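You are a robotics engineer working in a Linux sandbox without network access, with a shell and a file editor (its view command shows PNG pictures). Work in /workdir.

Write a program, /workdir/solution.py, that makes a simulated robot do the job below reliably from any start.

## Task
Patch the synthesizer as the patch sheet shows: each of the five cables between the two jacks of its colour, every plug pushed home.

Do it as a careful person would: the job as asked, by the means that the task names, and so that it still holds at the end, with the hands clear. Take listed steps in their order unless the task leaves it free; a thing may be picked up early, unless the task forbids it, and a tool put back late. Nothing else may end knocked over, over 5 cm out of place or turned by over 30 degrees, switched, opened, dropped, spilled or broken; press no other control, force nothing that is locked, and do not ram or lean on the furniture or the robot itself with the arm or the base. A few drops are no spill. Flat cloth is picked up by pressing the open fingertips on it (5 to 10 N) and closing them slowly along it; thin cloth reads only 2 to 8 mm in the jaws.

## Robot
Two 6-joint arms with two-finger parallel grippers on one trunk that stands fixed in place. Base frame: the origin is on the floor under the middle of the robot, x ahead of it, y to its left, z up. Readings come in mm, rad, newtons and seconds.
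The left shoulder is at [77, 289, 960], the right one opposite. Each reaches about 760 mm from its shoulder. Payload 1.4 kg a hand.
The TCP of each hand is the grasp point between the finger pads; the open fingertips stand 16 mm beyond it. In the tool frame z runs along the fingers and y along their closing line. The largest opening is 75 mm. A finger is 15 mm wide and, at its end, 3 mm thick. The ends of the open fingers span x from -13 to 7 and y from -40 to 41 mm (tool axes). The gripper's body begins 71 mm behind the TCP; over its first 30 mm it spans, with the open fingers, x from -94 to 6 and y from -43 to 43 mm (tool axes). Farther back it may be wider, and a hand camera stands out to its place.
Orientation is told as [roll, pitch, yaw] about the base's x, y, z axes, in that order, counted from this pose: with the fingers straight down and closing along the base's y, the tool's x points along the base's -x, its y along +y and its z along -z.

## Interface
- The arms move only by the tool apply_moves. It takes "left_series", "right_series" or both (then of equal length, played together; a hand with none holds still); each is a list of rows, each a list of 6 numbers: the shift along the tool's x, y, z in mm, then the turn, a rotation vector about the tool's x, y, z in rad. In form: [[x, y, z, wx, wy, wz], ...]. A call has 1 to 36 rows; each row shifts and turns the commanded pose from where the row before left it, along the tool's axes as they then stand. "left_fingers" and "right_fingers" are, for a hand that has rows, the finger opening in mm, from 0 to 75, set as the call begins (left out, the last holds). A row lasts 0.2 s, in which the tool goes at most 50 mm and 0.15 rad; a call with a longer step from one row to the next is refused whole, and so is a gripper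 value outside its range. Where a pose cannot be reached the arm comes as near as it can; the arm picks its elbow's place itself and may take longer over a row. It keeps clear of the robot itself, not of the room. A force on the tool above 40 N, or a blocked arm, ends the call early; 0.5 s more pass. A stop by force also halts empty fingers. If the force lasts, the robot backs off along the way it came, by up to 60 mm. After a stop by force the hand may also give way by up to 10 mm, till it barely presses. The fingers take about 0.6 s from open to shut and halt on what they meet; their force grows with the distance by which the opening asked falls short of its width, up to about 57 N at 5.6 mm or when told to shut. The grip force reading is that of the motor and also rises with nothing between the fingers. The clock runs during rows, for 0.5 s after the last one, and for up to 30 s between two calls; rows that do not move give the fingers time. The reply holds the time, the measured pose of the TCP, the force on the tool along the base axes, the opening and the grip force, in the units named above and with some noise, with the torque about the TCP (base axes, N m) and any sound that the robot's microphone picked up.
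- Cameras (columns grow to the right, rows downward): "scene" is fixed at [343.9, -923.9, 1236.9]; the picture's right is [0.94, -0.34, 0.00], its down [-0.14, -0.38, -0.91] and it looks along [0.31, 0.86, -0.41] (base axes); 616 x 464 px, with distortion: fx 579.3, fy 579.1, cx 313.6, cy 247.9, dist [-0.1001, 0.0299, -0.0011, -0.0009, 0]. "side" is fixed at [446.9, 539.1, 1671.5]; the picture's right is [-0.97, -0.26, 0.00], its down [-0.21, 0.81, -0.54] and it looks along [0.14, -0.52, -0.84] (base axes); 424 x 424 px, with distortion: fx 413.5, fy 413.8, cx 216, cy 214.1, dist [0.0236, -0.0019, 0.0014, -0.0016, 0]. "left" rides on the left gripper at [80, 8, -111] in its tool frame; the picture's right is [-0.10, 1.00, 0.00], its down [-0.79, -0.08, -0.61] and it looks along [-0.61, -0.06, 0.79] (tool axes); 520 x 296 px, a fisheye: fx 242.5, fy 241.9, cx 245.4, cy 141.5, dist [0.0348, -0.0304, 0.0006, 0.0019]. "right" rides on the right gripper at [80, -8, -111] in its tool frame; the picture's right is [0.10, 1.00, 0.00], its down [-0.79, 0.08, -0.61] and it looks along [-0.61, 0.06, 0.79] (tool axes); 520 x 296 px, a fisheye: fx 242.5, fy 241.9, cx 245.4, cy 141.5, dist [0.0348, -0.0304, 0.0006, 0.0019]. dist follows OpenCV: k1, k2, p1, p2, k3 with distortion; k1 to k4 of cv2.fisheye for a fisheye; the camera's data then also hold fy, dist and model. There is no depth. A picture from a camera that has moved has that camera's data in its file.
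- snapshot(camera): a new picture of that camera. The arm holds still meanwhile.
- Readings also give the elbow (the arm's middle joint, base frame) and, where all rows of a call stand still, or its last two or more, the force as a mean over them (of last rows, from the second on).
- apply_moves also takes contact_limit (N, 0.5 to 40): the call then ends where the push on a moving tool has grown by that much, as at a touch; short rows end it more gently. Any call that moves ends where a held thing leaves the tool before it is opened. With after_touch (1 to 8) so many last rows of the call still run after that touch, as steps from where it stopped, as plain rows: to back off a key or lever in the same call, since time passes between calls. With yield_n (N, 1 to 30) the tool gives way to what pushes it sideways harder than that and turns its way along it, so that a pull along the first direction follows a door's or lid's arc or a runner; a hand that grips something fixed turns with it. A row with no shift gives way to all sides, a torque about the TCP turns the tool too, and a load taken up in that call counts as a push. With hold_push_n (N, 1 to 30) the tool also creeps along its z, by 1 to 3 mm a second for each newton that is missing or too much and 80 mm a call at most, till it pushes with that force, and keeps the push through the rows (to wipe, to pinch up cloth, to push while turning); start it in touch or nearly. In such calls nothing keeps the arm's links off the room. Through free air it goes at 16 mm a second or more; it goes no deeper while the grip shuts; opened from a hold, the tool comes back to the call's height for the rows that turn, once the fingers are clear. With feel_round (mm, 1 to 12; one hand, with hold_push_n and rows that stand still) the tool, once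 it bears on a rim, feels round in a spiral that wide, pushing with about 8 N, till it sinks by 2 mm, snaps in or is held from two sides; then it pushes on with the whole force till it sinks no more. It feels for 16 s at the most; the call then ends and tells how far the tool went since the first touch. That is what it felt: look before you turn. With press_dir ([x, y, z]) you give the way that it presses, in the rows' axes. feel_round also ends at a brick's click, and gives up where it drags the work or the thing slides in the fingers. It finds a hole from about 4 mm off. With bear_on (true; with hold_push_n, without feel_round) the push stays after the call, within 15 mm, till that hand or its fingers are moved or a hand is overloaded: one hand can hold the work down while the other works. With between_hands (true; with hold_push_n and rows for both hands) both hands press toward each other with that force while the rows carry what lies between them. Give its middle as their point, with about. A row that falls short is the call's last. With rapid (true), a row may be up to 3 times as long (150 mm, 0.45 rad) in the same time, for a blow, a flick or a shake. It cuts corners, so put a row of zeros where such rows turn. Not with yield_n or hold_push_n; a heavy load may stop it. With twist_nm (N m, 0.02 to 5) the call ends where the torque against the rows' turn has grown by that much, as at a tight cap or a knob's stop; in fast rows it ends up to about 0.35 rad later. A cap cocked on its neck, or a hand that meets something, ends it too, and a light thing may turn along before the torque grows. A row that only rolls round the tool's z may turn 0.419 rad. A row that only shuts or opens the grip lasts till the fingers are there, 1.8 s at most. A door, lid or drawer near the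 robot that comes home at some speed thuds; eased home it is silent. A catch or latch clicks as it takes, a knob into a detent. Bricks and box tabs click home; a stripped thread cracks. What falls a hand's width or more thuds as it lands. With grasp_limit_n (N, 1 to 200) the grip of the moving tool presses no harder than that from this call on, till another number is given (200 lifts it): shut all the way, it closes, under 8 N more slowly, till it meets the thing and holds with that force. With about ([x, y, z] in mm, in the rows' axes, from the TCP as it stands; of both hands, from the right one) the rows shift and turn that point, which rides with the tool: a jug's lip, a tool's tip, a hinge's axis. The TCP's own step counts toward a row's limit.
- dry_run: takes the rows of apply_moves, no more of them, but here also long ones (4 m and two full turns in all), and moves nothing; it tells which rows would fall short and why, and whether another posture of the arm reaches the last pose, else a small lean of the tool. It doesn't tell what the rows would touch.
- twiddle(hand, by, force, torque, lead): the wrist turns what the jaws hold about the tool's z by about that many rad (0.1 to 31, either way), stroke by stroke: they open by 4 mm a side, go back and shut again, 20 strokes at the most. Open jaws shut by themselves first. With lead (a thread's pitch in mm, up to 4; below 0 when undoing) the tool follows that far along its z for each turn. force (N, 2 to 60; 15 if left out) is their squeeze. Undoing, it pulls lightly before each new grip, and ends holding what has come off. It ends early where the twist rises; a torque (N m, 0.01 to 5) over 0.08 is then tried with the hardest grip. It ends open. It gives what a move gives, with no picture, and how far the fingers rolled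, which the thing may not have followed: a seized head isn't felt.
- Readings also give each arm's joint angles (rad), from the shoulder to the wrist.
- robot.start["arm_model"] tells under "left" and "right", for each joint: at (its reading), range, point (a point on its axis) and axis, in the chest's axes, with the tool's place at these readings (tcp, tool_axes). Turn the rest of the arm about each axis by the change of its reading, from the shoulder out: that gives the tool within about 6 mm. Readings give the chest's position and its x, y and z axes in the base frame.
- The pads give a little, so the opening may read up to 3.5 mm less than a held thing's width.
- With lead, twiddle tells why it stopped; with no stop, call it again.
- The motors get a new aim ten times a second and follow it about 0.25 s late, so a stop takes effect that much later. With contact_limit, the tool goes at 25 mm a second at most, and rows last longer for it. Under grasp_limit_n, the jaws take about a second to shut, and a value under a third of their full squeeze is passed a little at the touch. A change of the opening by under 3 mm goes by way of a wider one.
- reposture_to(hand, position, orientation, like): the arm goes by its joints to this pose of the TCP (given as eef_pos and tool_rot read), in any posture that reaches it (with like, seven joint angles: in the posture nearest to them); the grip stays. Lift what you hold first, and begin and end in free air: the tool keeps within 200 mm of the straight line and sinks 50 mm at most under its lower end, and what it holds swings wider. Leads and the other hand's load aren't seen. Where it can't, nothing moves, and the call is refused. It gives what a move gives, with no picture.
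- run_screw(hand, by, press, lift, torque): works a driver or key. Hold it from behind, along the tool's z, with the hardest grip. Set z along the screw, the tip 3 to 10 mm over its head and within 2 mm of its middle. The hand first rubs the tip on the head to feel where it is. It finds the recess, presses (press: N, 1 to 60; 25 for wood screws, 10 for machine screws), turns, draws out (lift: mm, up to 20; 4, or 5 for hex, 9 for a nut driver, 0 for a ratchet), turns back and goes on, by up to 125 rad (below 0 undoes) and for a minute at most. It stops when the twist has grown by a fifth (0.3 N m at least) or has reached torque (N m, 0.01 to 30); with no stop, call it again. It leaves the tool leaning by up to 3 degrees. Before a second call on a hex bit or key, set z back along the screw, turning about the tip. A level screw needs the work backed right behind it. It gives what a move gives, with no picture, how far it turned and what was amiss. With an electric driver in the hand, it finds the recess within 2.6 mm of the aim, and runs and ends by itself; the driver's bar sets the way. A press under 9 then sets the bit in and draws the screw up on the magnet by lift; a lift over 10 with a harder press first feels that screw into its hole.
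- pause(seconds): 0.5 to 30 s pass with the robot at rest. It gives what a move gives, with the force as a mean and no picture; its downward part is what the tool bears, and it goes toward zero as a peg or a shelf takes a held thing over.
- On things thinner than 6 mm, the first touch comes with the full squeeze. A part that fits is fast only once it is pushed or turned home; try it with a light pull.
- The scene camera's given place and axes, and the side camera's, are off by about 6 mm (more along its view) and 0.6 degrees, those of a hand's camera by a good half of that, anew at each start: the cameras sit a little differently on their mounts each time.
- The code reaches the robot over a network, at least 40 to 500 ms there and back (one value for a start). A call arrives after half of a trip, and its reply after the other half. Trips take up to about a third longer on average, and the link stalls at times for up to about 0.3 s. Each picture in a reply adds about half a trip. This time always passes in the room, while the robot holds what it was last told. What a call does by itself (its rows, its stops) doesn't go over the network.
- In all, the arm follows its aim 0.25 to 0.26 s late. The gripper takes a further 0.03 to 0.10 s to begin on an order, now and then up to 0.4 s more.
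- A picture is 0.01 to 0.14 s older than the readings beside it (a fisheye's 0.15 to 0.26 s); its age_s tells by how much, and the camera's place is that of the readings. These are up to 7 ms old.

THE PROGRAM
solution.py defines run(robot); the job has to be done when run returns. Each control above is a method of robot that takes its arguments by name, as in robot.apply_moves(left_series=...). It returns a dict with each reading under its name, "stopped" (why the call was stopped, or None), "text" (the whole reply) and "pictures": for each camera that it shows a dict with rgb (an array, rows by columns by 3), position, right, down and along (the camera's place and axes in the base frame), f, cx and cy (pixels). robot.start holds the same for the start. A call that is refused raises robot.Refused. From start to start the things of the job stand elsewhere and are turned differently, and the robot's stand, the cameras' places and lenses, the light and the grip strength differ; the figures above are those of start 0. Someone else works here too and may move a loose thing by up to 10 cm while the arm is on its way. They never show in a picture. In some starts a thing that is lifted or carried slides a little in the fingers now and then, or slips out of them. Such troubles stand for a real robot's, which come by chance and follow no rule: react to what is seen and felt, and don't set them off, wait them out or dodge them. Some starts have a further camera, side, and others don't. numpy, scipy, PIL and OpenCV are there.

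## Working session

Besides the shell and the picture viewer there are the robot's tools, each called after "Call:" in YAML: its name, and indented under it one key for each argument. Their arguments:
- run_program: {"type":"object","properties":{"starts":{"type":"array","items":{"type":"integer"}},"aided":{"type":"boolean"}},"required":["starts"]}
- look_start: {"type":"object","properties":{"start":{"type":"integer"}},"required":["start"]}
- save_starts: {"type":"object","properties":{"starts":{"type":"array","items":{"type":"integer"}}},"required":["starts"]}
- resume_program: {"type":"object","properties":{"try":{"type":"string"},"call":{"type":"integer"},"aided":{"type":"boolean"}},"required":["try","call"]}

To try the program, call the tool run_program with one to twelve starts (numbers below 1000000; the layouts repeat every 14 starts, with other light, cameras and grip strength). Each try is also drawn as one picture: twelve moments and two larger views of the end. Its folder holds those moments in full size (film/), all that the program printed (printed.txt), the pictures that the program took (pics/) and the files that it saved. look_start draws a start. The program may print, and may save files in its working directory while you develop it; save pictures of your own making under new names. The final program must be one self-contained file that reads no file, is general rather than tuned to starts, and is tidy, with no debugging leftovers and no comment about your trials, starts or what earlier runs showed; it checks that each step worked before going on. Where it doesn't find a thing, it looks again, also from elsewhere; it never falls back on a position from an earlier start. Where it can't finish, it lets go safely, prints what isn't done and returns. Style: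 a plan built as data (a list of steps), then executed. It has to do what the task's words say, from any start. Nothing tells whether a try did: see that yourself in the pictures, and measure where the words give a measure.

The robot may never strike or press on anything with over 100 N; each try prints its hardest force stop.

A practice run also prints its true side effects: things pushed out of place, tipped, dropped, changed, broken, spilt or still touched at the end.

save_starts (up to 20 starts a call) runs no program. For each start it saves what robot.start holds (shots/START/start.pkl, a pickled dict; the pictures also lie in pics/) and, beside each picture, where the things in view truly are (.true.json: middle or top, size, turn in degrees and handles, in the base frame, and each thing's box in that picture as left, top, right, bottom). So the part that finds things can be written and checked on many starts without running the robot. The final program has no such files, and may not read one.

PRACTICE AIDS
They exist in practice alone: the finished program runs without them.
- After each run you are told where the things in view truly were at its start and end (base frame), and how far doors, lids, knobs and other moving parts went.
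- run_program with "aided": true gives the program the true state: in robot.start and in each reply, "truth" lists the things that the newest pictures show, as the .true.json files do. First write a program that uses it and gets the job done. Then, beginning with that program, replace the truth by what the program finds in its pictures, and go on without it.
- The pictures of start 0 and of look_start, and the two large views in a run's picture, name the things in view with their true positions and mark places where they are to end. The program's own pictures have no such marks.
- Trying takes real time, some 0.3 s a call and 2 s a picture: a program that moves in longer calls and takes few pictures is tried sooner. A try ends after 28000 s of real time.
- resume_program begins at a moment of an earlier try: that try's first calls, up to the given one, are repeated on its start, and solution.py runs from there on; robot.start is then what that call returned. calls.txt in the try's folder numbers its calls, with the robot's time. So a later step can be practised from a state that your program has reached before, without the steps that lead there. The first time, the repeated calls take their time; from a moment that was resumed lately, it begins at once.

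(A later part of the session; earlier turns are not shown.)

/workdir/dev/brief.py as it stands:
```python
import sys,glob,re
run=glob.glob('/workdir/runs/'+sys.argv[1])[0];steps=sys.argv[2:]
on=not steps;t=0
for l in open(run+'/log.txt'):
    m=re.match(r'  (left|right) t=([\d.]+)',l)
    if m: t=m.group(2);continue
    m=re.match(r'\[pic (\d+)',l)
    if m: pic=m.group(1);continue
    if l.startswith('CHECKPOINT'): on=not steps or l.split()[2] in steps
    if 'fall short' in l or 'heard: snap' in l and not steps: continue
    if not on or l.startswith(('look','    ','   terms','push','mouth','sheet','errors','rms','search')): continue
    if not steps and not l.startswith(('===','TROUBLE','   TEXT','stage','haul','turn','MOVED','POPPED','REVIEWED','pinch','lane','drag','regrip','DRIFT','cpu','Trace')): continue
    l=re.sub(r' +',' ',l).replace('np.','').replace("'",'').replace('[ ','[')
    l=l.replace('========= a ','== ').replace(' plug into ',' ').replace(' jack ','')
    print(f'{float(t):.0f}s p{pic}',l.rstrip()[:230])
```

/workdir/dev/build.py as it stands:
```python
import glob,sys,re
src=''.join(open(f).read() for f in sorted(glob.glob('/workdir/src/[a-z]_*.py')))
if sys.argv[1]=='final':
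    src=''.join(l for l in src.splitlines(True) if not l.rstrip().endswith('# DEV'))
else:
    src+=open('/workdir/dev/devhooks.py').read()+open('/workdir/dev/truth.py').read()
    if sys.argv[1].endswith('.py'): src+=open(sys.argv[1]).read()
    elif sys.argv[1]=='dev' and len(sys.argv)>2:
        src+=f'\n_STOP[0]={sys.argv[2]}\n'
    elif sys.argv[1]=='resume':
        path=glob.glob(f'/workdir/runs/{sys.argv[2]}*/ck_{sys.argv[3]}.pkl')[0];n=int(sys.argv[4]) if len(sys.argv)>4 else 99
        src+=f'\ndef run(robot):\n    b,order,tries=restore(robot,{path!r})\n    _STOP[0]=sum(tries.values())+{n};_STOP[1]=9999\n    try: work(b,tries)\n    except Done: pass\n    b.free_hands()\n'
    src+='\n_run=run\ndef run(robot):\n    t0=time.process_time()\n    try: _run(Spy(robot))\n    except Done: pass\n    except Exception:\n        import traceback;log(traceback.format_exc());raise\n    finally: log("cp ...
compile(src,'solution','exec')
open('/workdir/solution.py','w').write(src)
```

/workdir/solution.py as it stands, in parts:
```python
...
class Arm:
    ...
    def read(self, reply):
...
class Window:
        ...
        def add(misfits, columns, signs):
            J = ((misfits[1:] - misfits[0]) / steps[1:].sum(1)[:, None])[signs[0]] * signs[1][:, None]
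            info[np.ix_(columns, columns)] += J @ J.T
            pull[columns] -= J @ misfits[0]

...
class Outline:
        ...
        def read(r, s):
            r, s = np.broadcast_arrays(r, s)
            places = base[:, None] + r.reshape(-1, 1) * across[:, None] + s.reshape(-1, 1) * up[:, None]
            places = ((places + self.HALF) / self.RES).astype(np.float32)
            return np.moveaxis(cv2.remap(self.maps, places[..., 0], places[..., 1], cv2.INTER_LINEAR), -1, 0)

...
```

```bash
cd /workdir/dev; python build.py dev; wc /workdir/solution.py; cp -r ../src src_v9; python -c "
import ast;ast.parse(open('/workdir/solution.py').read());print('ok')"; ls /workdir/runs | tail -5
```

```text
  3084  20189 165375 /workdir/solution.py
ok
026_start1019
026_start1020
026_start1021
026_start1030
026_start1034
```

```bash
cd /workdir/dev; cat > lint.py <<'EOF'
import ast, builtins, sys, symtable
src=open('/workdir/solution.py').read()
tree=ast.parse(src)
top=symtable.symtable(src,'s','exec')
glob={s.get_name() for s in top.get_symbols() if s.is_assigned() or s.is_imported() or s.is_namespace()}
used=set()
def walk(t):
    for s in t.get_symbols():
        if s.is_global() and s.is_referenced():
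            used.add(s.get_name())
            if s.get_name() not in glob and not hasattr(builtins,s.get_name()):
                print('UNDEFINED',s.get_name(),'in',t.get_name(),t.get_lineno())
        if t.get_type()=='function' and s.is_local() and s.is_assigned() and not s.is_referenced() and not s.is_parameter() and s.get_name()!='_':
            kids=[c for c in t.get_children()]
            def inner(c,n):
                return any(x.get_name()==n for x in c.get_symbols()) or any(inner(d,n) for d in c.get_children())
            if not any(inner(c,s.get_name()) for c in kids): print('unused local',s.get_name(),'in',t.get_name(),t.get_lineno())
    for c in t.get_children(): walk(c)
walk(top)
for s in top.get_symbols():
    if s.is_referenced(): used.add(s.get_name())
print('unused globals',sorted(glob-used))
# attributes
defs=set();attrs=set();stores=set()
sigs={}
for n in ast.walk(tree):
    if isinstance(n,ast.FunctionDef):
        defs.add(n.name); sigs.setdefault(n.name,[]).append(n)
    if isinstance(n,ast.Attribute):
        (stores if isinstance(n.ctx,ast.Store) else attrs).add(n.attr)
    if isinstance(n,ast.ClassDef):
        for b in n.body:
            if isinstance(b,ast.AnnAssign): stores.add(b.target.id)
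            if isinstance(b,ast.Assign):
                for t in b.targets:
                    for x in ast.walk(t):
                        if isinstance(x,ast.Name): stores.add(x.id)
for n in ast.walk(tree):
    if isinstance(n,ast.Attribute) and isinstance(n.value,ast.Name) and n.value.id=='self' and isinstance(n.ctx,ast.Load):
        if n.attr not in defs and n.attr not in stores: print('no attr',n.attr,n.lineno)
names={n.id for n in ast.walk(tree) if isinstance(n,ast.Name)}|{n.value for n in ast.walk(tree) if isinstance(n,ast.Constant) and isinstance(n.value,str)}
print('unused defs',sorted(d for d in defs if d not in attrs and d not in names and not d.startswith('__')))
# call signatures
for n in ast.walk(tree):
    if isinstance(n,ast.Call):
        name=n.func.attr if isinstance(n.func,ast.Attribute) else getattr(n.func,'id',None)
        if name in sigs and not any(isinstance(a,ast.Starred) for a in n.args) and not any(k.arg is None for k in n.keywords):
            if isinstance(n.func,ast.Attribute) and isinstance(n.func.value,ast.Name) and n.func.value.id in('np','cv2','robot','math'): continue
            ok=False
            for f in sigs[name]:
                ps=[a.arg for a in f.args.args]
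                if ps and ps[0] in('self','cls'): ps=ps[1:]
                req=len(ps)-len(f.args.defaults)
                kw=[k.arg for k in n.keywords]
                if len(n.args)>len(ps) and not f.args.vararg: continue
                if any(k not in ps+[a.arg for a in f.args.kwonlyargs] for k in kw) and not f.args.kwarg: continue
                if any(p not in kw for p in ps[len(n.args):req]): continue
                ok=True
            if not ok: print('sig?',name,n.lineno)
print('long lines',sum(len(l)>120 for l in src.splitlines()))
EOF
python lint.py
```

```text
unused local z in finger_corners 146
unused local thick in finger_corners 146
unused local rng in register 370
unused local camera in misfit 537
unused local shift in misfit 537
unused local way in box_crossed 665
unused local points in clearance 857
unused local radii in off_loops 864
unused local local in off_loops 864
unused local tools in viewpoints 989
unused local disc in read_drawing 1089
unused local pixels in read_drawing 1089
unused local half in __init__ 1157
unused local stride in __init__ 1157
unused local colour in cable_at 1354
unused local across in behind_cables 1441
unused local pixels in behind_cables 1441
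unused local width in hands_clash 1560
unused local fall in hang_over 1890
unused local axes in judge 1982
unused local y in sheet_views 2059
unused local trim in drag 2349
unused local tool in sweep 2506
unused local trim in sweep 2506
unused local radius in enter 2544
unused local popped in review 2795
unused local views in review 2795
unused local side in cable_order 2908
unused local t in check_lying 3041
unused local t in check_hand 3043
unused globals ['restore']
unused defs ['persistent_id', 'persistent_load', 'restore']
sig? norm 42
sig? dump 3065
sig? inv 1220
sig? add 2785
sig? norm 38
sig? inv 546
sig? inv 546
long lines 100
```

Call:
run_program:
  starts: [2003,2004,2005,2007,2008,2009,2010,2024,2012,2014,2028,2015]

```text
start 2003: the program ran to its end; ended at 1048 s after 579 calls; force stops 0; side effects: none; picture: runs/027_start2003/film.png
truly, at the start (base frame, mm): red patch cable middle [579.0, 285.0, 746.0]; red patch plug middle [470.0, 307.0, 750.0], turned -90.0 degrees; red patch plug middle [470.0, 263.0, 750.0], turned -90.0 degrees; yellow patch cable middle [579.0, 190.0, 746.0]; yellow patch plug middle [470.0, 212.0, 750.0], turned -90.0 degrees; yellow patch plug middle [470.0, 168.0, 750.0], turned -90.0 degrees; green patch cable middle [579.0, -290.0, 746.0]; green patch plug middle [470.0, -268.0, 750.0], turned -90.0 degrees; green patch plug middle [470.0, -312.0, 750.0], turned -90.0 degrees; blue patch cable middle [579.0, -385.0, 746.0]; blue patch plug middle [470.0, -363.0, 750.0], turned -90.0 degrees; blue patch plug middle [470.0, -407.0, 750.0], turned -90.0 degrees; purple patch cable middle [710.0, -21.0, 746.0]; purple patch plug middle [688.0, -130.0, 750.0], turned 0.0 degrees; purple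 patch plug middle [732.0, -130.0, 750.0], turned 0.0 degrees; desk synthesizer middle [525.0, -50.0, 777.0], turned -90.0 degrees
truly, at the end (base frame, mm): red patch cable middle [511.0, 4.0, 909.0]; red patch plug middle [477.0, -26.0, 807.0], turned -99.0 degrees; red patch plug middle [523.0, 22.0, 806.0], turned -97.0 degrees; yellow patch cable middle [538.0, 118.0, 866.0]; yellow patch plug middle [477.0, 70.0, 806.0], turned -152.0 degrees; yellow patch plug middle [523.0, 70.0, 806.0], turned -84.0 degrees; green patch cable middle [515.0, -141.0, 889.0]; green patch plug middle [523.0, -122.0, 806.0], turned -81.0 degrees; green patch plug middle [477.0, -74.0, 806.0], turned -48.0 degrees; blue patch cable middle [535.0, -123.0, 900.0]; blue patch plug middle [523.0, -74.0, 806.0], turned -93.0 degrees; blue patch plug middle [477.0, -122.0, 806.0], turned -92.0 degrees; purple patch cable middle [474.0, -114.0, 878.0]; purple patch plug middle [523.0, -26.0, 806.0], turned -177.0 degrees; purple patch plug middle [477.0, -170.0, 806.0], turned -86.0 degrees
All plugs are home.

start 2004: the program ran to its end; ended at 1488 s after 734 calls; force stops 0; side effects: none; picture: runs/027_start2004/film.png
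truly, at the start (base frame, mm): red patch cable middle [579.0, 285.0, 746.0]; red patch plug middle [470.0, 307.0, 750.0], turned -90.0 degrees; red patch plug middle [470.0, 263.0, 750.0], turned -90.0 degrees; yellow patch cable middle [579.0, 190.0, 746.0]; yellow patch plug middle [470.0, 212.0, 750.0], turned -90.0 degrees; yellow patch plug middle [470.0, 168.0, 750.0], turned -90.0 degrees; green patch cable middle [579.0, -290.0, 746.0]; green patch plug middle [470.0, -268.0, 750.0], turned -90.0 degrees; green patch plug middle [470.0, -312.0, 750.0], turned -90.0 degrees; blue patch cable middle [579.0, -385.0, 746.0]; blue patch plug middle [470.0, -363.0, 750.0], turned -90.0 degrees; blue patch plug middle [470.0, -407.0, 750.0], turned -90.0 degrees; purple patch cable middle [710.0, -21.0, 746.0]; purple patch plug middle [688.0, -130.0, 750.0], turned 0.0 degrees; purple patch plug middle [732.0, -130.0, 750.0], turned 0.0 degrees; desk synthesizer middle [525.0, -50.0, 777.0], turned -90.0 degrees
truly, at the end (base frame, mm): red patch cable middle [520.0, 53.0, 863.0]; red patch plug middle [477.0, -26.0, 807.0], turned -131.0 degrees; red patch plug middle [523.0, 22.0, 806.0], turned -81.0 degrees; yellow patch cable middle [533.0, 118.0, 876.0]; yellow patch plug middle [477.0, 70.0, 807.0], turned -153.0 degrees; yellow patch plug middle [523.0, 70.0, 806.0], turned -84.0 degrees; green patch cable middle [512.0, -155.0, 865.0]; green patch plug middle [523.0, -122.0, 806.0], turned -82.0 degrees; green patch plug middle [477.0, -75.0, 807.0], turned -47.0 degrees; blue patch cable middle [545.0, -132.0, 875.0]; blue patch plug middle [477.0, -122.0, 806.0], turned -81.0 degrees; blue patch plug middle [523.0, -74.0, 806.0], turned -53.0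 degrees; purple patch cable middle [521.0, -90.0, 840.0]; purple patch plug middle [523.0, -26.0, 806.0], turned 8.0 degrees; purple patch plug middle [477.0, -170.0, 806.0], turned -154.0 degrees
a purple plug into IN jack 6: the other hand does not get hold of the pin
All plugs are home.

start 2005: the program ran to its end; ended at 2253 s after 1132 calls; force stops 1, the hardest at 40 N; side effects: none; picture: runs/027_start2005/film.png
truly, at the start (base frame, mm): red patch cable middle [578.0, 291.0, 746.0]; red patch plug middle [469.0, 314.0, 750.0], turned -90.0 degrees; red patch plug middle [469.0, 270.0, 750.0], turned -90.0 degrees; yellow patch cable middle [578.0, 196.0, 746.0]; yellow patch plug middle [469.0, 219.0, 750.0], turned -90.0 degrees; yellow patch plug middle [469.0, 175.0, 750.0], turned -90.0 degrees; green patch cable middle [575.0, -283.0, 746.0]; green patch plug middle [466.0, -261.0, 750.0], turned -90.0 degrees; green patch plug middle [466.0, -305.0, 750.0], turned -90.0 degrees; blue patch cable middle [574.0, -379.0, 746.0]; blue patch plug middle [466.0, -356.0, 750.0], turned -90.0 degrees; blue patch plug middle [466.0, -400.0, 750.0], turned -90.0 degrees; purple patch cable middle [708.0, -16.0, 746.0]; purple patch plug middle [685.0, -125.0, 750.0], turned 0.0 degrees; purple patch plug middle [729.0, -125.0, 750.0], turned 0.0 degrees; desk synthesizer middle [522.0, -44.0, 777.0], turned -90.0 degrees
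truly, at the end (base frame, mm): red patch cable middle [578.0, 291.0, 746.0]; red patch plug middle [469.0, 313.0, 750.0], turned -90.0 degrees; red patch plug middle [469.0, 269.0, 750.0], turned -90.0 degrees; yellow patch cable middle [547.0, 108.0, 872.0]; yellow patch plug middle [478.0, 73.0, 807.0], turned -161.0 degrees; yellow patch plug middle [523.0, 68.0, 807.0], turned -102.0 degrees; green patch cable middle [484.0, -158.0, 857.0]; green patch plug middle [501.0, -123.0, 807.0], turned -102.0 degrees; green patch plug middle [461.0, -70.0, 806.0], turned -82.0 degrees; blue patch cable middle [522.0, -140.0, 865.0]; blue patch plug middle [456.0, -118.0, 807.0], turned -94.0 degrees; blue patch plug middle [507.0, -75.0, 807.0], turned -67.0 degrees; purple patch cable middle [662.0, -32.0, 749.0]; purple patch plug middle [620.0, -130.0, 750.0], turned 150.0 degrees; purple patch plug middle [713.0, -127.0, 750.0], turned -146.0 degrees
the purple cable out from behind the synthesizer: the plug's body is not in the jaws (they read 0.0 mm)
the purple cable out from behind the synthesizer: the plug's body is not in the jaws (they read 0.0 mm)
the purple cable out from behind the synthesizer: the plug's body is not in the jaws (they read 0.0 mm)
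the purple cable out from behind the synthesizer: the plug's body is not in the jaws (they read 0.0 mm)
the purple cable out from behind the synthesizer: the plug's body is not in the jaws (they read 0.0 mm)
the purple cable out from behind the synthesizer: the plug's body is not in the jaws (they read 0.0 mm)
the purple cable out from behind the synthesizer: no hand gets at the purple cable
the purple cable out from behind the synthesizer: no hand gets at the purple cable
a green plug into IN jack 4: the plug has slipped
a green plug into IN jack 4: the plug has slipped
a green plug into IN jack 4: the plug has slipped
a green plug into IN jack 4: the plug has slipped
a green plug into IN jack 4: the plug has slipped
a purple plug into IN jack 6: the plug's body is not in the jaws (they read 0.0 mm)
a purple plug into IN jack 6: the plug's body is not in the jaws (they read 0.0 mm)
a green plug into IN jack 4: the plug does not stand in its jack
a purple plug into IN jack 6: the plug's body is not in the jaws (they read 0.0 mm)
a purple plug into IN jack 6: no hand gets at a purple plug
a purple plug into IN jack 6: the plug's body is not in the jaws (they read 0.0 mm)

start 2007: the program ran to its end; ended at 2280 s after 1046 calls; force stops 1, the hardest at 43 N; side effects: synth tipped; synth on the floor; patch yellow a on the floor; patch yellow b on the floor; patch blue a on the floor; patch blue b on the floor; picture: runs/027_start2007/film.png
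truly, at the start (base frame, mm): red patch cable middle [571.0, 288.0, 746.0]; red patch plug middle [462.0, 308.0, 750.0], turned -89.0 degrees; red patch plug middle [463.0, 264.0, 750.0], turned -89.0 degrees; yellow patch cable middle [573.0, 193.0, 746.0]; yellow patch plug middle [464.0, 213.0, 750.0], turned -89.0 degrees; yellow patch plug middle [465.0, 169.0, 750.0], turned -89.0 degrees; green patch cable middle [583.0, -286.0, 746.0]; green patch plug middle [474.0, -267.0, 750.0], turned -89.0 degrees; green patch plug middle [475.0, -311.0, 750.0], turned -89.0 degrees; blue patch cable middle [585.0, -382.0, 746.0]; blue patch plug middle [476.0, -362.0, 750.0], turned -89.0 degrees; blue patch plug middle [477.0, -406.0, 750.0], turned -89.0 degrees; purple patch cable middle [709.0, -15.0, 746.0]; purple patch plug middle [689.0, -125.0, 750.0], turned 1.0 degrees; purple patch plug middle [733.0, -124.0, 750.0], turned 1.0 degrees; desk synthesizer middle [524.0, -48.0, 777.0], turned -89.0 degrees
truly, at the end (base frame, mm): red patch cable middle [566.0, 285.0, 746.0]; red patch plug middle [457.0, 304.0, 750.0], turned -88.0 degrees; red patch plug middle [458.0, 260.0, 750.0], turned -88.0 degrees; yellow patch cable middle [215.0, -186.0, 7.0]; yellow patch plug middle [249.0, -42.0, 7.0], turned -91.0 degrees; yellow patch plug middle [243.0, -295.0, 36.0], turned -147.0 degrees; green patch cable middle [415.0, -349.0, 695.0]; green patch plug middle [520.0, -386.0, 750.0], turned -169.0 degrees; green patch plug middle [368.0, -355.0, 544.0], turned -101.0 degrees; blue patch cable middle [140.0, -311.0, 11.0]; blue patch plug middle [74.0, -385.0, 36.0], turned 170.0 degrees; blue patch plug middle [96.0, -325.0, 23.0], turned -180.0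 degrees; purple patch cable middle [-71.0, -316.0, 25.0]; purple patch plug middle [-106.0, -270.0, 6.0], turned -74.0 degrees; purple patch plug middle [-77.0, -255.0, 8.0], turned 68.0 degrees
a purple plug into IN jack 6: the plug's body is not in the jaws (they read 6.6 mm)
a purple plug into OUT jack 3: the plug's body is not in the jaws (they read 2.1 mm)
a purple plug into OUT jack 3: the plug's body is not in the jaws (they read 16.5 mm)
a purple plug into OUT jack 3: the right arm was stopped: stopped in row 16 (right hand): the force on the tool passed its limit at 43 N (the readings are from after the stop); the commanded pose is now the measured one
a purple plug into IN jack 6: the plug does not stand in its jack
a purple plug into IN jack 6: something holds the right arm back
a yellow plug into IN jack 1: the plug does not stand in its jack
a yellow plug into IN jack 1: the plug does not show in the hand
a green plug into IN jack 4: the plug does not stand in its jack
a green plug into IN jack 4: the plug does not show in the hand
a green plug into IN jack 4: the plug does not show in the hand

start 2008: the program ran to its end; ended at 1151 s after 644 calls; force stops 0; side effects: none; picture: runs/027_start2008/film.png
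truly, at the start (base frame, mm): red patch cable middle [578.0, 249.0, 746.0]; red patch plug middle [469.0, 269.0, 750.0], turned -89.0 degrees; red patch plug middle [470.0, 225.0, 750.0], turned -89.0 degrees; yellow patch cable middle [580.0, 154.0, 746.0]; yellow patch plug middle [470.0, 174.0, 750.0], turned -89.0 degrees; yellow patch plug middle [471.0, 130.0, 750.0], turned -89.0 degrees; green patch cable middle [589.0, -325.0, 746.0]; green patch plug middle [479.0, -306.0, 750.0], turned -89.0 degrees; green patch plug middle [480.0, -350.0, 750.0], turned -89.0 degrees; blue patch cable middle [590.0, -421.0, 746.0]; blue patch plug middle [481.0, -401.0, 750.0], turned -89.0 degrees; blue patch plug middle [482.0, -445.0, 750.0], turned -89.0 degrees; purple patch cable middle [715.0, -55.0, 746.0]; purple patch plug middle [695.0, -164.0, 750.0], turned 1.0 degrees; purple patch plug middle [739.0, -163.0, 750.0], turned 1.0 degrees; desk synthesizer middle [530.0, -87.0, 777.0], turned -89.0 degrees
truly, at the end (base frame, mm): red patch cable middle [516.0, -25.0, 909.0]; red patch plug middle [482.0, -63.0, 807.0], turned -80.0 degrees; red patch plug middle [527.0, -15.0, 806.0], turned -91.0 degrees; yellow patch cable middle [541.0, 82.0, 869.0]; yellow patch plug middle [480.0, 32.0, 806.0], turned -128.0 degrees; yellow patch plug middle [526.0, 33.0, 806.0], turned -92.0 degrees; green patch cable middle [533.0, -140.0, 905.0]; green patch plug middle [529.0, -159.0, 806.0], turned -88.0 degrees; green patch plug middle [482.0, -112.0, 806.0], turned -85.0 degrees; blue patch cable middle [547.0, -176.0, 871.0]; blue patch plug middle [483.0, -160.0, 808.0], turned -100.0 degrees; blue patch plug middle [528.0, -111.0, 806.0], turned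 -70.0 degrees; purple patch cable middle [547.0, -143.0, 873.0]; purple patch plug middle [484.0, -208.0, 806.0], turned -54.0 degrees; purple patch plug middle [527.0, -63.0, 806.0], turned -45.0 degrees
All plugs are home.

start 2009: the program ran to its end; ended at 2232 s after 1199 calls; force stops 0; side effects: patch yellow a on the floor; patch yellow b on the floor; patch purple a on the floor; patch purple b on the floor; picture: runs/027_start2009/film.png
truly, at the start (base frame, mm): red patch cable middle [579.0, 285.0, 746.0]; red patch plug middle [470.0, 307.0, 750.0], turned -90.0 degrees; red patch plug middle [470.0, 263.0, 750.0], turned -90.0 degrees; yellow patch cable middle [579.0, 190.0, 746.0]; yellow patch plug middle [470.0, 212.0, 750.0], turned -90.0 degrees; yellow patch plug middle [470.0, 168.0, 750.0], turned -90.0 degrees; green patch cable middle [579.0, -290.0, 746.0]; green patch plug middle [470.0, -268.0, 750.0], turned -90.0 degrees; green patch plug middle [470.0, -312.0, 750.0], turned -90.0 degrees; blue patch cable middle [579.0, -385.0, 746.0]; blue patch plug middle [470.0, -363.0, 750.0], turned -90.0 degrees; blue patch plug middle [470.0, -407.0, 750.0], turned -90.0 degrees; purple patch cable middle [710.0, -21.0, 746.0]; purple patch plug middle [688.0, -130.0, 750.0], turned 0.0 degrees; purple patch plug middle [732.0, -130.0, 750.0], turned 0.0 degrees; desk synthesizer middle [525.0, -50.0, 777.0], turned -90.0 degrees
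truly, at the end (base frame, mm): red patch cable middle [579.0, 283.0, 746.0]; red patch plug middle [470.0, 305.0, 750.0], turned -94.0 degrees; red patch plug middle [470.0, 263.0, 750.0], turned -91.0 degrees; yellow patch cable middle [230.0, 500.0, 14.0]; yellow patch plug middle [216.0, 640.0, 6.0], turned 1.0 degrees; yellow patch plug middle [331.0, 411.0, 6.0], turned -152.0 degrees; green patch cable middle [510.0, -151.0, 873.0]; green patch plug middle [523.0, -122.0, 806.0], turned -83.0 degrees; green patch plug middle [477.0, -75.0, 807.0], turned -46.0 degrees; blue patch cable middle [546.0, -130.0, 876.0]; blue patch plug middle [477.0, -122.0, 808.0], turned -93.0 degrees; blue patch plug middle [523.0, -74.0, 806.0], turned -63.0 degrees; purple patch cable middle [238.0, 57.0, 41.0]; purple patch plug middle [345.0, 37.0, 10.0], turned 84.0 degrees; purple patch plug middle [328.0, 50.0, 8.0], turned 72.0 degrees
the purple cable out from behind the synthesizer: no loose purple plug is in sight
the purple cable out from behind the synthesizer: no loose purple plug is in sight
the purple cable out from behind the synthesizer: no loose purple plug is in sight
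the purple cable out from behind the synthesizer: no loose purple plug is in sight
the purple cable out from behind the synthesizer: no loose purple plug is in sight
the purple cable out from behind the synthesizer: no loose purple plug is in sight
a purple plug into OUT jack 3: no loose purple plug is in sight
a purple plug into OUT jack 3: no loose purple plug is in sight
a purple plug into OUT jack 3: no loose purple plug is in sight
a purple plug into OUT jack 3: no loose purple plug is in sight
a yellow plug into OUT jack 1: no loose yellow plug is in sight
a yellow plug into OUT jack 1: no loose yellow plug is in sight

start 2010: the program ran to its end; ended at 1860 s after 827 calls; force stops 0; side effects: none; picture: runs/027_start2010/film.png
truly, at the start (base frame, mm): red patch cable middle [737.0, 301.0, 746.0]; red patch plug middle [675.0, 393.0, 750.0], turned -134.0 degrees; red patch plug middle [644.0, 361.0, 750.0], turned -134.0 degrees; yellow patch cable middle [671.0, 233.0, 746.0]; yellow patch plug middle [608.0, 325.0, 750.0], turned -134.0 degrees; yellow patch plug middle [578.0, 293.0, 750.0], turned -134.0 degrees; green patch cable middle [337.0, -111.0, 746.0]; green patch plug middle [274.0, -20.0, 750.0], turned -134.0 degrees; green patch plug middle [244.0, -51.0, 750.0], turned -134.0 degrees; blue patch cable middle [271.0, -179.0, 746.0]; blue patch plug middle [208.0, -88.0, 750.0], turned -134.0 degrees; blue patch plug middle [177.0, -119.0, 750.0], turned -134.0 degrees; purple patch cable middle [618.0, -10.0, 746.0]; purple patch plug middle [527.0, -72.0, 750.0], turned -44.0 degrees; purple patch plug middle [558.0, -103.0, 750.0], turned -44.0 degrees; desk synthesizer middle [465.0, 99.0, 777.0],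 turned -134.0 degrees
truly, at the end (base frame, mm): red patch cable middle [526.0, 189.0, 830.0]; red patch plug middle [447.0, 149.0, 806.0], turned -137.0 degrees; red patch plug middle [514.0, 152.0, 806.0], turned -109.0 degrees; yellow patch cable middle [594.0, 214.0, 850.0]; yellow patch plug middle [514.0, 218.0, 806.0], turned 162.0 degrees; yellow patch plug middle [547.0, 186.0, 806.0], turned -142.0 degrees; green patch cable middle [368.0, 66.0, 853.0]; green patch plug middle [414.0, 49.0, 807.0], turned -122.0 degrees; green patch plug middle [414.0, 115.0, 807.0], turned -114.0 degrees; blue patch cable middle [428.0, 26.0, 870.0]; blue patch plug middle [381.0, 80.0, 806.0], turned -105.0 degrees; blue patch plug middle [447.0, 83.0, 806.0], turned -132.0 degrees; purple patch cable middle [440.0, 90.0, 837.0]; purple patch plug middle [480.0, 117.0, 806.0], turned 69.0 degrees; purple patch plug middle [347.0, 46.0, 807.0], turned 45.0 degrees; orange band t-shirt middle [441.0, -472.0, 771.0], its own corners (two of the hem, then the upper outer ends) [[496.0, -528.0, 737.0], [438.0, -484.0, 737.0], [473.0, -373.0, 736.0], [421.0, -569.0, 736.0]], the middle of its top edge [392.0, -404.0, 740.0], 19% lying open
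All plugs are home.

start 2024: the program ran to its end; ended at 2263 s after 986 calls; force stops 0; side effects: none; picture: runs/027_start2024/film.png
truly, at the start (base frame, mm): red patch cable middle [737.0, 301.0, 746.0]; red patch plug middle [675.0, 393.0, 750.0], turned -134.0 degrees; red patch plug middle [644.0, 361.0, 750.0], turned -134.0 degrees; yellow patch cable middle [671.0, 233.0, 746.0]; yellow patch plug middle [608.0, 325.0, 750.0], turned -134.0 degrees; yellow patch plug middle [578.0, 293.0, 750.0], turned -134.0 degrees; green patch cable middle [337.0, -111.0, 746.0]; green patch plug middle [274.0, -20.0, 750.0], turned -134.0 degrees; green patch plug middle [244.0, -51.0, 750.0], turned -134.0 degrees; blue patch cable middle [271.0, -179.0, 746.0]; blue patch plug middle [208.0, -88.0, 750.0], turned -134.0 degrees; blue patch plug middle [177.0, -119.0, 750.0], turned -134.0 degrees; purple patch cable middle [618.0, -10.0, 746.0]; purple patch plug middle [527.0, -72.0, 750.0], turned -44.0 degrees; purple patch plug middle [558.0, -103.0, 750.0], turned -44.0 degrees; desk synthesizer middle [465.0, 99.0, 777.0], turned -134.0 degrees
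truly, at the end (base frame, mm): red patch cable middle [515.0, 191.0, 830.0]; red patch plug middle [448.0, 149.0, 806.0], turned -142.0 degrees; red patch plug middle [515.0, 151.0, 806.0], turned -126.0 degrees; yellow patch cable middle [596.0, 211.0, 848.0]; yellow patch plug middle [515.0, 217.0, 806.0], turned 162.0 degrees; yellow patch plug middle [548.0, 185.0, 806.0], turned -126.0 degrees; green patch cable middle [365.0, 68.0, 863.0]; green patch plug middle [414.0, 48.0, 806.0], turned -123.0 degrees; green patch plug middle [415.0, 114.0, 806.0], turned -80.0 degrees; blue patch cable middle [475.0, 89.0, 829.0]; blue patch plug middle [381.0, 80.0, 806.0], turned -104.0 degrees; blue patch plug middle [448.0, 82.0, 806.0], turned -134.0 degrees; purple patch cable middle [441.0, 32.0, 869.0]; purple patch plug middle [481.0, 117.0, 806.0], turned 48.0 degrees; purple patch plug middle [348.0, 45.0, 806.0], turned -119.0 degrees; desk synthesizer middle [466.0, 98.0, 777.0], turned -134.0 degrees
a red plug into OUT jack 2: the plug does not go home
a red plug into OUT jack 2: the plug does not go home

start 2012: the program ran to its end; ended at 2357 s after 1139 calls; force stops 0; side effects: none; picture: runs/027_start2012/film.png
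truly, at the start (base frame, mm): red patch cable middle [562.0, 394.0, 746.0]; red patch plug middle [452.0, 409.0, 750.0], turned -87.0 degrees; red patch plug middle [455.0, 365.0, 750.0], turned -87.0 degrees; yellow patch cable middle [567.0, 299.0, 746.0]; yellow patch plug middle [457.0, 315.0, 750.0], turned -87.0 degrees; yellow patch plug middle [460.0, 271.0, 750.0], turned -87.0 degrees; green patch cable middle [595.0, -180.0, 746.0]; green patch plug middle [485.0, -165.0, 750.0], turned -87.0 degrees; green patch plug middle [488.0, -209.0, 750.0], turned -87.0 degrees; blue patch cable middle [601.0, -275.0, 746.0]; blue patch plug middle [491.0, -259.0, 750.0], turned -87.0 degrees; blue patch plug middle [493.0, -303.0, 750.0], turned -87.0 degrees; purple patch cable middle [711.0, 96.0, 746.0]; purple patch plug middle [695.0, -14.0, 750.0], turned 3.0 degrees; purple patch plug middle [739.0, -12.0, 750.0], turned 3.0 degrees
truly, at the end (base frame, mm): red patch cable middle [521.0, 188.0, 824.0]; red patch plug middle [447.0, 292.0, 755.0], turned 26.0 degrees; red patch plug middle [521.0, 128.0, 809.0], turned -80.0 degrees; yellow patch cable middle [521.0, 139.0, 833.0]; yellow patch plug middle [518.0, 176.0, 806.0], turned 9.0 degrees; yellow patch plug middle [472.0, 173.0, 806.0], turned -116.0 degrees; green patch cable middle [490.0, -35.0, 889.0]; green patch plug middle [530.0, -16.0, 806.0], turned -97.0 degrees; green patch plug middle [481.0, 29.0, 806.0], turned -50.0 degrees; blue patch cable middle [549.0, -21.0, 882.0]; blue patch plug middle [484.0, -19.0, 807.0], turned -87.0 degrees; blue patch plug middle [527.0, 32.0, 806.0], turned -64.0 degrees; purple patch cable middle [501.0, -3.0, 878.0]; purple patch plug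 middle [487.0, -66.0, 806.0], turned -153.0 degrees; purple patch plug middle [524.0, 80.0, 806.0], turned 17.0 degrees
the purple cable out from behind the synthesizer: the right arm was stopped: stopped in row 1 (right hand): the held thing left the tool; the commanded pose is now the measured one
the purple cable out from behind the synthesizer: the plug has slipped
a yellow plug into OUT jack 1: the plug has slipped
a yellow plug into OUT jack 1: the plug does not stand in its jack
a yellow plug into IN jack 1: the plug's body is not in the jaws (they read 24.3 mm)
a red plug into OUT jack 2: the plug does not go home

start 2014: the program ran to its end; ended at 1547 s after 794 calls; force stops 0; side effects: none; picture: runs/027_start2014/film.png
truly, at the start (base frame, mm): red patch cable middle [269.0, 182.0, 746.0]; red patch plug middle [176.0, 121.0, 750.0], turned -45.0 degrees; red patch plug middle [207.0, 90.0, 750.0], turned -45.0 degrees; yellow patch cable middle [336.0, 115.0, 746.0]; yellow patch plug middle [244.0, 54.0, 750.0], turned -45.0 degrees; yellow patch plug middle [275.0, 23.0, 750.0], turned -45.0 degrees; green patch cable middle [675.0, -224.0, 746.0]; green patch plug middle [583.0, -285.0, 750.0], turned -45.0 degrees; green patch plug middle [614.0, -317.0, 750.0], turned -45.0 degrees; blue patch cable middle [742.0, -291.0, 746.0]; blue patch plug middle [650.0, -353.0, 750.0], turned -45.0 degrees; blue patch plug middle [681.0, -384.0, 750.0], turned -45.0 degrees; purple patch cable middle [578.0, 59.0, 746.0]; purple patch plug middle [639.0, -34.0, 750.0], turned 45.0 degrees; purple patch plug middle [671.0, -3.0, 750.0], turned 45.0 degrees; desk synthesizer middle [468.0, -92.0, 777.0], turned -45.0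 degrees
truly, at the end (base frame, mm): red patch cable middle [476.0, -57.0, 851.0]; red patch plug middle [417.0, -109.0, 806.0], turned -23.0 degrees; red patch plug middle [415.0, -43.0, 806.0], turned -61.0 degrees; yellow patch cable middle [366.0, 39.0, 855.0]; yellow patch plug middle [349.0, -41.0, 806.0], turned -115.0 degrees; yellow patch plug middle [381.0, -9.0, 806.0], turned -53.0 degrees; green patch cable middle [536.0, -165.0, 818.0]; green patch plug middle [517.0, -145.0, 807.0], turned -44.0 degrees; green patch plug middle [451.0, -144.0, 807.0], turned 1.0 degrees; blue patch cable middle [544.0, -152.0, 837.0]; blue patch plug middle [484.0, -177.0, 806.0], turned -31.0 degrees; blue patch plug middle [483.0, -111.0, 806.0], turned -46.0 degrees; purple patch cable middle [497.0, -144.0, 838.0]; purple patch plug middle [519.0, -211.0, 806.0], turned 31.0 degrees; purple patch plug middle [449.0, -77.0, 806.0], turned -12.0 degrees; teal band t-shirt middle [448.0, 478.0, 771.0], its own corners (two of the hem, then the upper outer ends) [[391.0, 423.0, 737.0], [435.0, 481.0, 737.0], [546.0, 447.0, 736.0], [350.0, 499.0, 736.0]], the middle of its top edge [515.0, 528.0, 740.0], 19% lying open
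a purple plug into OUT jack 3: the plug's body is not in the jaws (they read 0.0 mm)
a purple plug into OUT jack 3: the plug's body is not in the jaws (they read 0.0 mm)
a red plug into IN jack 3: the left arm was stopped: stopped in row 6 (left hand): the held thing left the tool; the commanded pose is now the measured one
All plugs are home.

start 2028: the simulator could not run this start; take another

start 2015: the program ran to its end; ended at 1362 s after 756 calls; force stops 0; side effects: none; picture: runs/027_start2015/film.png
truly, at the start (base frame, mm): red patch cable middle [579.0, 285.0, 746.0]; red patch plug middle [470.0, 307.0, 750.0], turned -90.0 degrees; red patch plug middle [470.0, 263.0, 750.0], turned -90.0 degrees; yellow patch cable middle [579.0, 190.0, 746.0]; yellow patch plug middle [470.0, 212.0, 750.0], turned -90.0 degrees; yellow patch plug middle [470.0, 168.0, 750.0], turned -90.0 degrees; green patch cable middle [579.0, -290.0, 746.0]; green patch plug middle [470.0, -268.0, 750.0], turned -90.0 degrees; green patch plug middle [470.0, -312.0, 750.0], turned -90.0 degrees; blue patch cable middle [579.0, -385.0, 746.0]; blue patch plug middle [470.0, -363.0, 750.0], turned -90.0 degrees; blue patch plug middle [470.0, -407.0, 750.0], turned -90.0 degrees; purple patch cable middle [710.0, -21.0, 746.0]; purple patch plug middle [688.0, -130.0, 750.0], turned 0.0 degrees; purple patch plug middle [732.0, -130.0, 750.0], turned 0.0 degrees; desk synthesizer middle [525.0, -50.0, 777.0], turned -90.0 degrees
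truly, at the end (base frame, mm): red patch cable middle [523.0, 51.0, 871.0]; red patch plug middle [477.0, -26.0, 806.0], turned -111.0 degrees; red patch plug middle [523.0, 22.0, 806.0], turned -81.0 degrees; yellow patch cable middle [533.0, 107.0, 888.0]; yellow patch plug middle [477.0, 70.0, 806.0], turned -144.0 degrees; yellow patch plug middle [523.0, 70.0, 806.0], turned -98.0 degrees; green patch cable middle [512.0, -141.0, 889.0]; green patch plug middle [523.0, -122.0, 806.0], turned -99.0 degrees; green patch plug middle [477.0, -74.0, 807.0], turned -57.0 degrees; blue patch cable middle [539.0, -129.0, 885.0]; blue patch plug middle [477.0, -122.0, 806.0], turned -94.0 degrees; blue patch plug middle [523.0, -74.0, 807.0], turned -53.0 degrees; purple patch cable middle [518.0, -119.0, 878.0]; purple patch plug middle [477.0, -170.0, 806.0], turned -68.0 degrees; purple patch plug middle [523.0, -26.0, 806.0], turned 47.0 degrees
the purple cable out from behind the synthesizer: the right arm was stopped: stopped in row 2 (right hand): the held thing left the tool; the commanded pose is now the measured one
All plugs are home.
```

```bash
cd /workdir/dev; python brief.py 027_start2009 | head -120
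```

```text
85s p18 ========= the purple cable out from behind the synthesizer
85s p18 haul left at [-53.9 422.2 -54.5] heading 15 rise 0 roll 0 lean 100 room 39 other [-72.1 489.8] cost 18.6
106s p20 haul right at [-23. -515. -54.5] heading 0 rise 0 roll 0 lean 140 room 13 other [-23. -445.] cost 9.4
106s p20 haul right at [-0.5 -510.3 -54.5] heading -30 rise 0 roll 0 lean 130 room 36 other [34.5 -449.7] cost 9.2
126s p22 drag left from [184.1 92.2 -51.5] to [124.9 223.4 -51.5] tilt 45 roll 38 upright 0.3
148s p22 ========= the purple cable out from behind the synthesizer
148s p22 haul left at [-53.9 422.2 -54.5] heading 15 rise 0 roll 0 lean 100 room 39 other [-72.1 489.8] cost 18.6
171s p24 haul left at [12. -72. 6.] heading 90 rise 0 roll 0 lean -40 room 13 other [-58. -72.] cost 10.5
171s p24 haul right at [-23. -515. -54.5] heading 0 rise 0 roll 0 lean 140 room 13 other [-23. -445.] cost 9.4
187s p26 pinch left at [130.7 226.1 -51.5] tilt 32 yaw -4 cost 1.3 room 14
187s p26 lane [array([-58., 96.]), array([12., 96.])] heading -90 yaw -6
222s p26 ========= the purple cable out from behind the synthesizer
222s p26 haul left at [-53.9 422.2 -54.5] heading 15 rise 0 roll 0 lean 100 room 39 other [-72.1 489.8] cost 18.6
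244s p29  TEXT [heard: thud, thud]
360s p48 TROUBLE no loose purple plug is in sight
364s p48 ========= the purple cable out from behind the synthesizer
364s p48 haul left at [-53.9 422.2 -54.5] heading 15 rise 0 roll 0 lean 100 room 39 other [-72.1 489.8] cost 18.6
378s p50  TEXT [heard: thud, thud, stopped in row 12 (left hand): the held thing left the tool; the commanded pose is now the measured one]
497s p69 TROUBLE no loose purple plug is in sight
502s p69 ========= the purple cable out from behind the synthesizer
502s p69 haul left at [-53.9 422.2 -54.5] heading 15 rise 0 roll 0 lean 100 room 39 other [-72.1 489.8] cost 18.6
623s p89 TROUBLE no loose purple plug is in sight
628s p89 ========= the purple cable out from behind the synthesizer
628s p89 haul left at [-53.9 422.2 -54.5] heading 15 rise 0 roll 0 lean 100 room 39 other [-72.1 489.8] cost 18.6
750s p109 TROUBLE no loose purple plug is in sight
755s p109 ========= the purple cable out from behind the synthesizer
755s p109 haul left at [-53.9 422.2 -54.5] heading 15 rise 0 roll 0 lean 100 room 39 other [-72.1 489.8] cost 18.6
878s p129 TROUBLE no loose purple plug is in sight
882s p129 ========= the purple cable out from behind the synthesizer
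882s p129 haul left at [-53.9 422.2 -54.5] heading 15 rise 0 roll 0 lean 100 room 39 other [-72.1 489.8] cost 18.6
1003s p149 TROUBLE no loose purple plug is in sight
1007s p149 == green OUT5
1079s p155 == blue IN5
1154s p162 == blue OUT4
1227s p168 regrip [0.8 1.6 1.6]
1240s p168 == green IN4
1374s p177 regrip [1.3 1.5 1.2]
1385s p177 == purple OUT3
1523s p197 TROUBLE no loose purple plug is in sight
1527s p197 == purple OUT3
1664s p217 TROUBLE no loose purple plug is in sight
1668s p217 == purple OUT3
1804s p237 TROUBLE no loose purple plug is in sight
1808s p237 == purple OUT3
1944s p257 TROUBLE no loose purple plug is in sight
1948s p257 == yellow OUT1
2086s p277 TROUBLE no loose yellow plug is in sight
2091s p277 == yellow OUT1
2228s p297 TROUBLE no loose yellow plug is in sight
2232s p297 cpu 518.707979931
```

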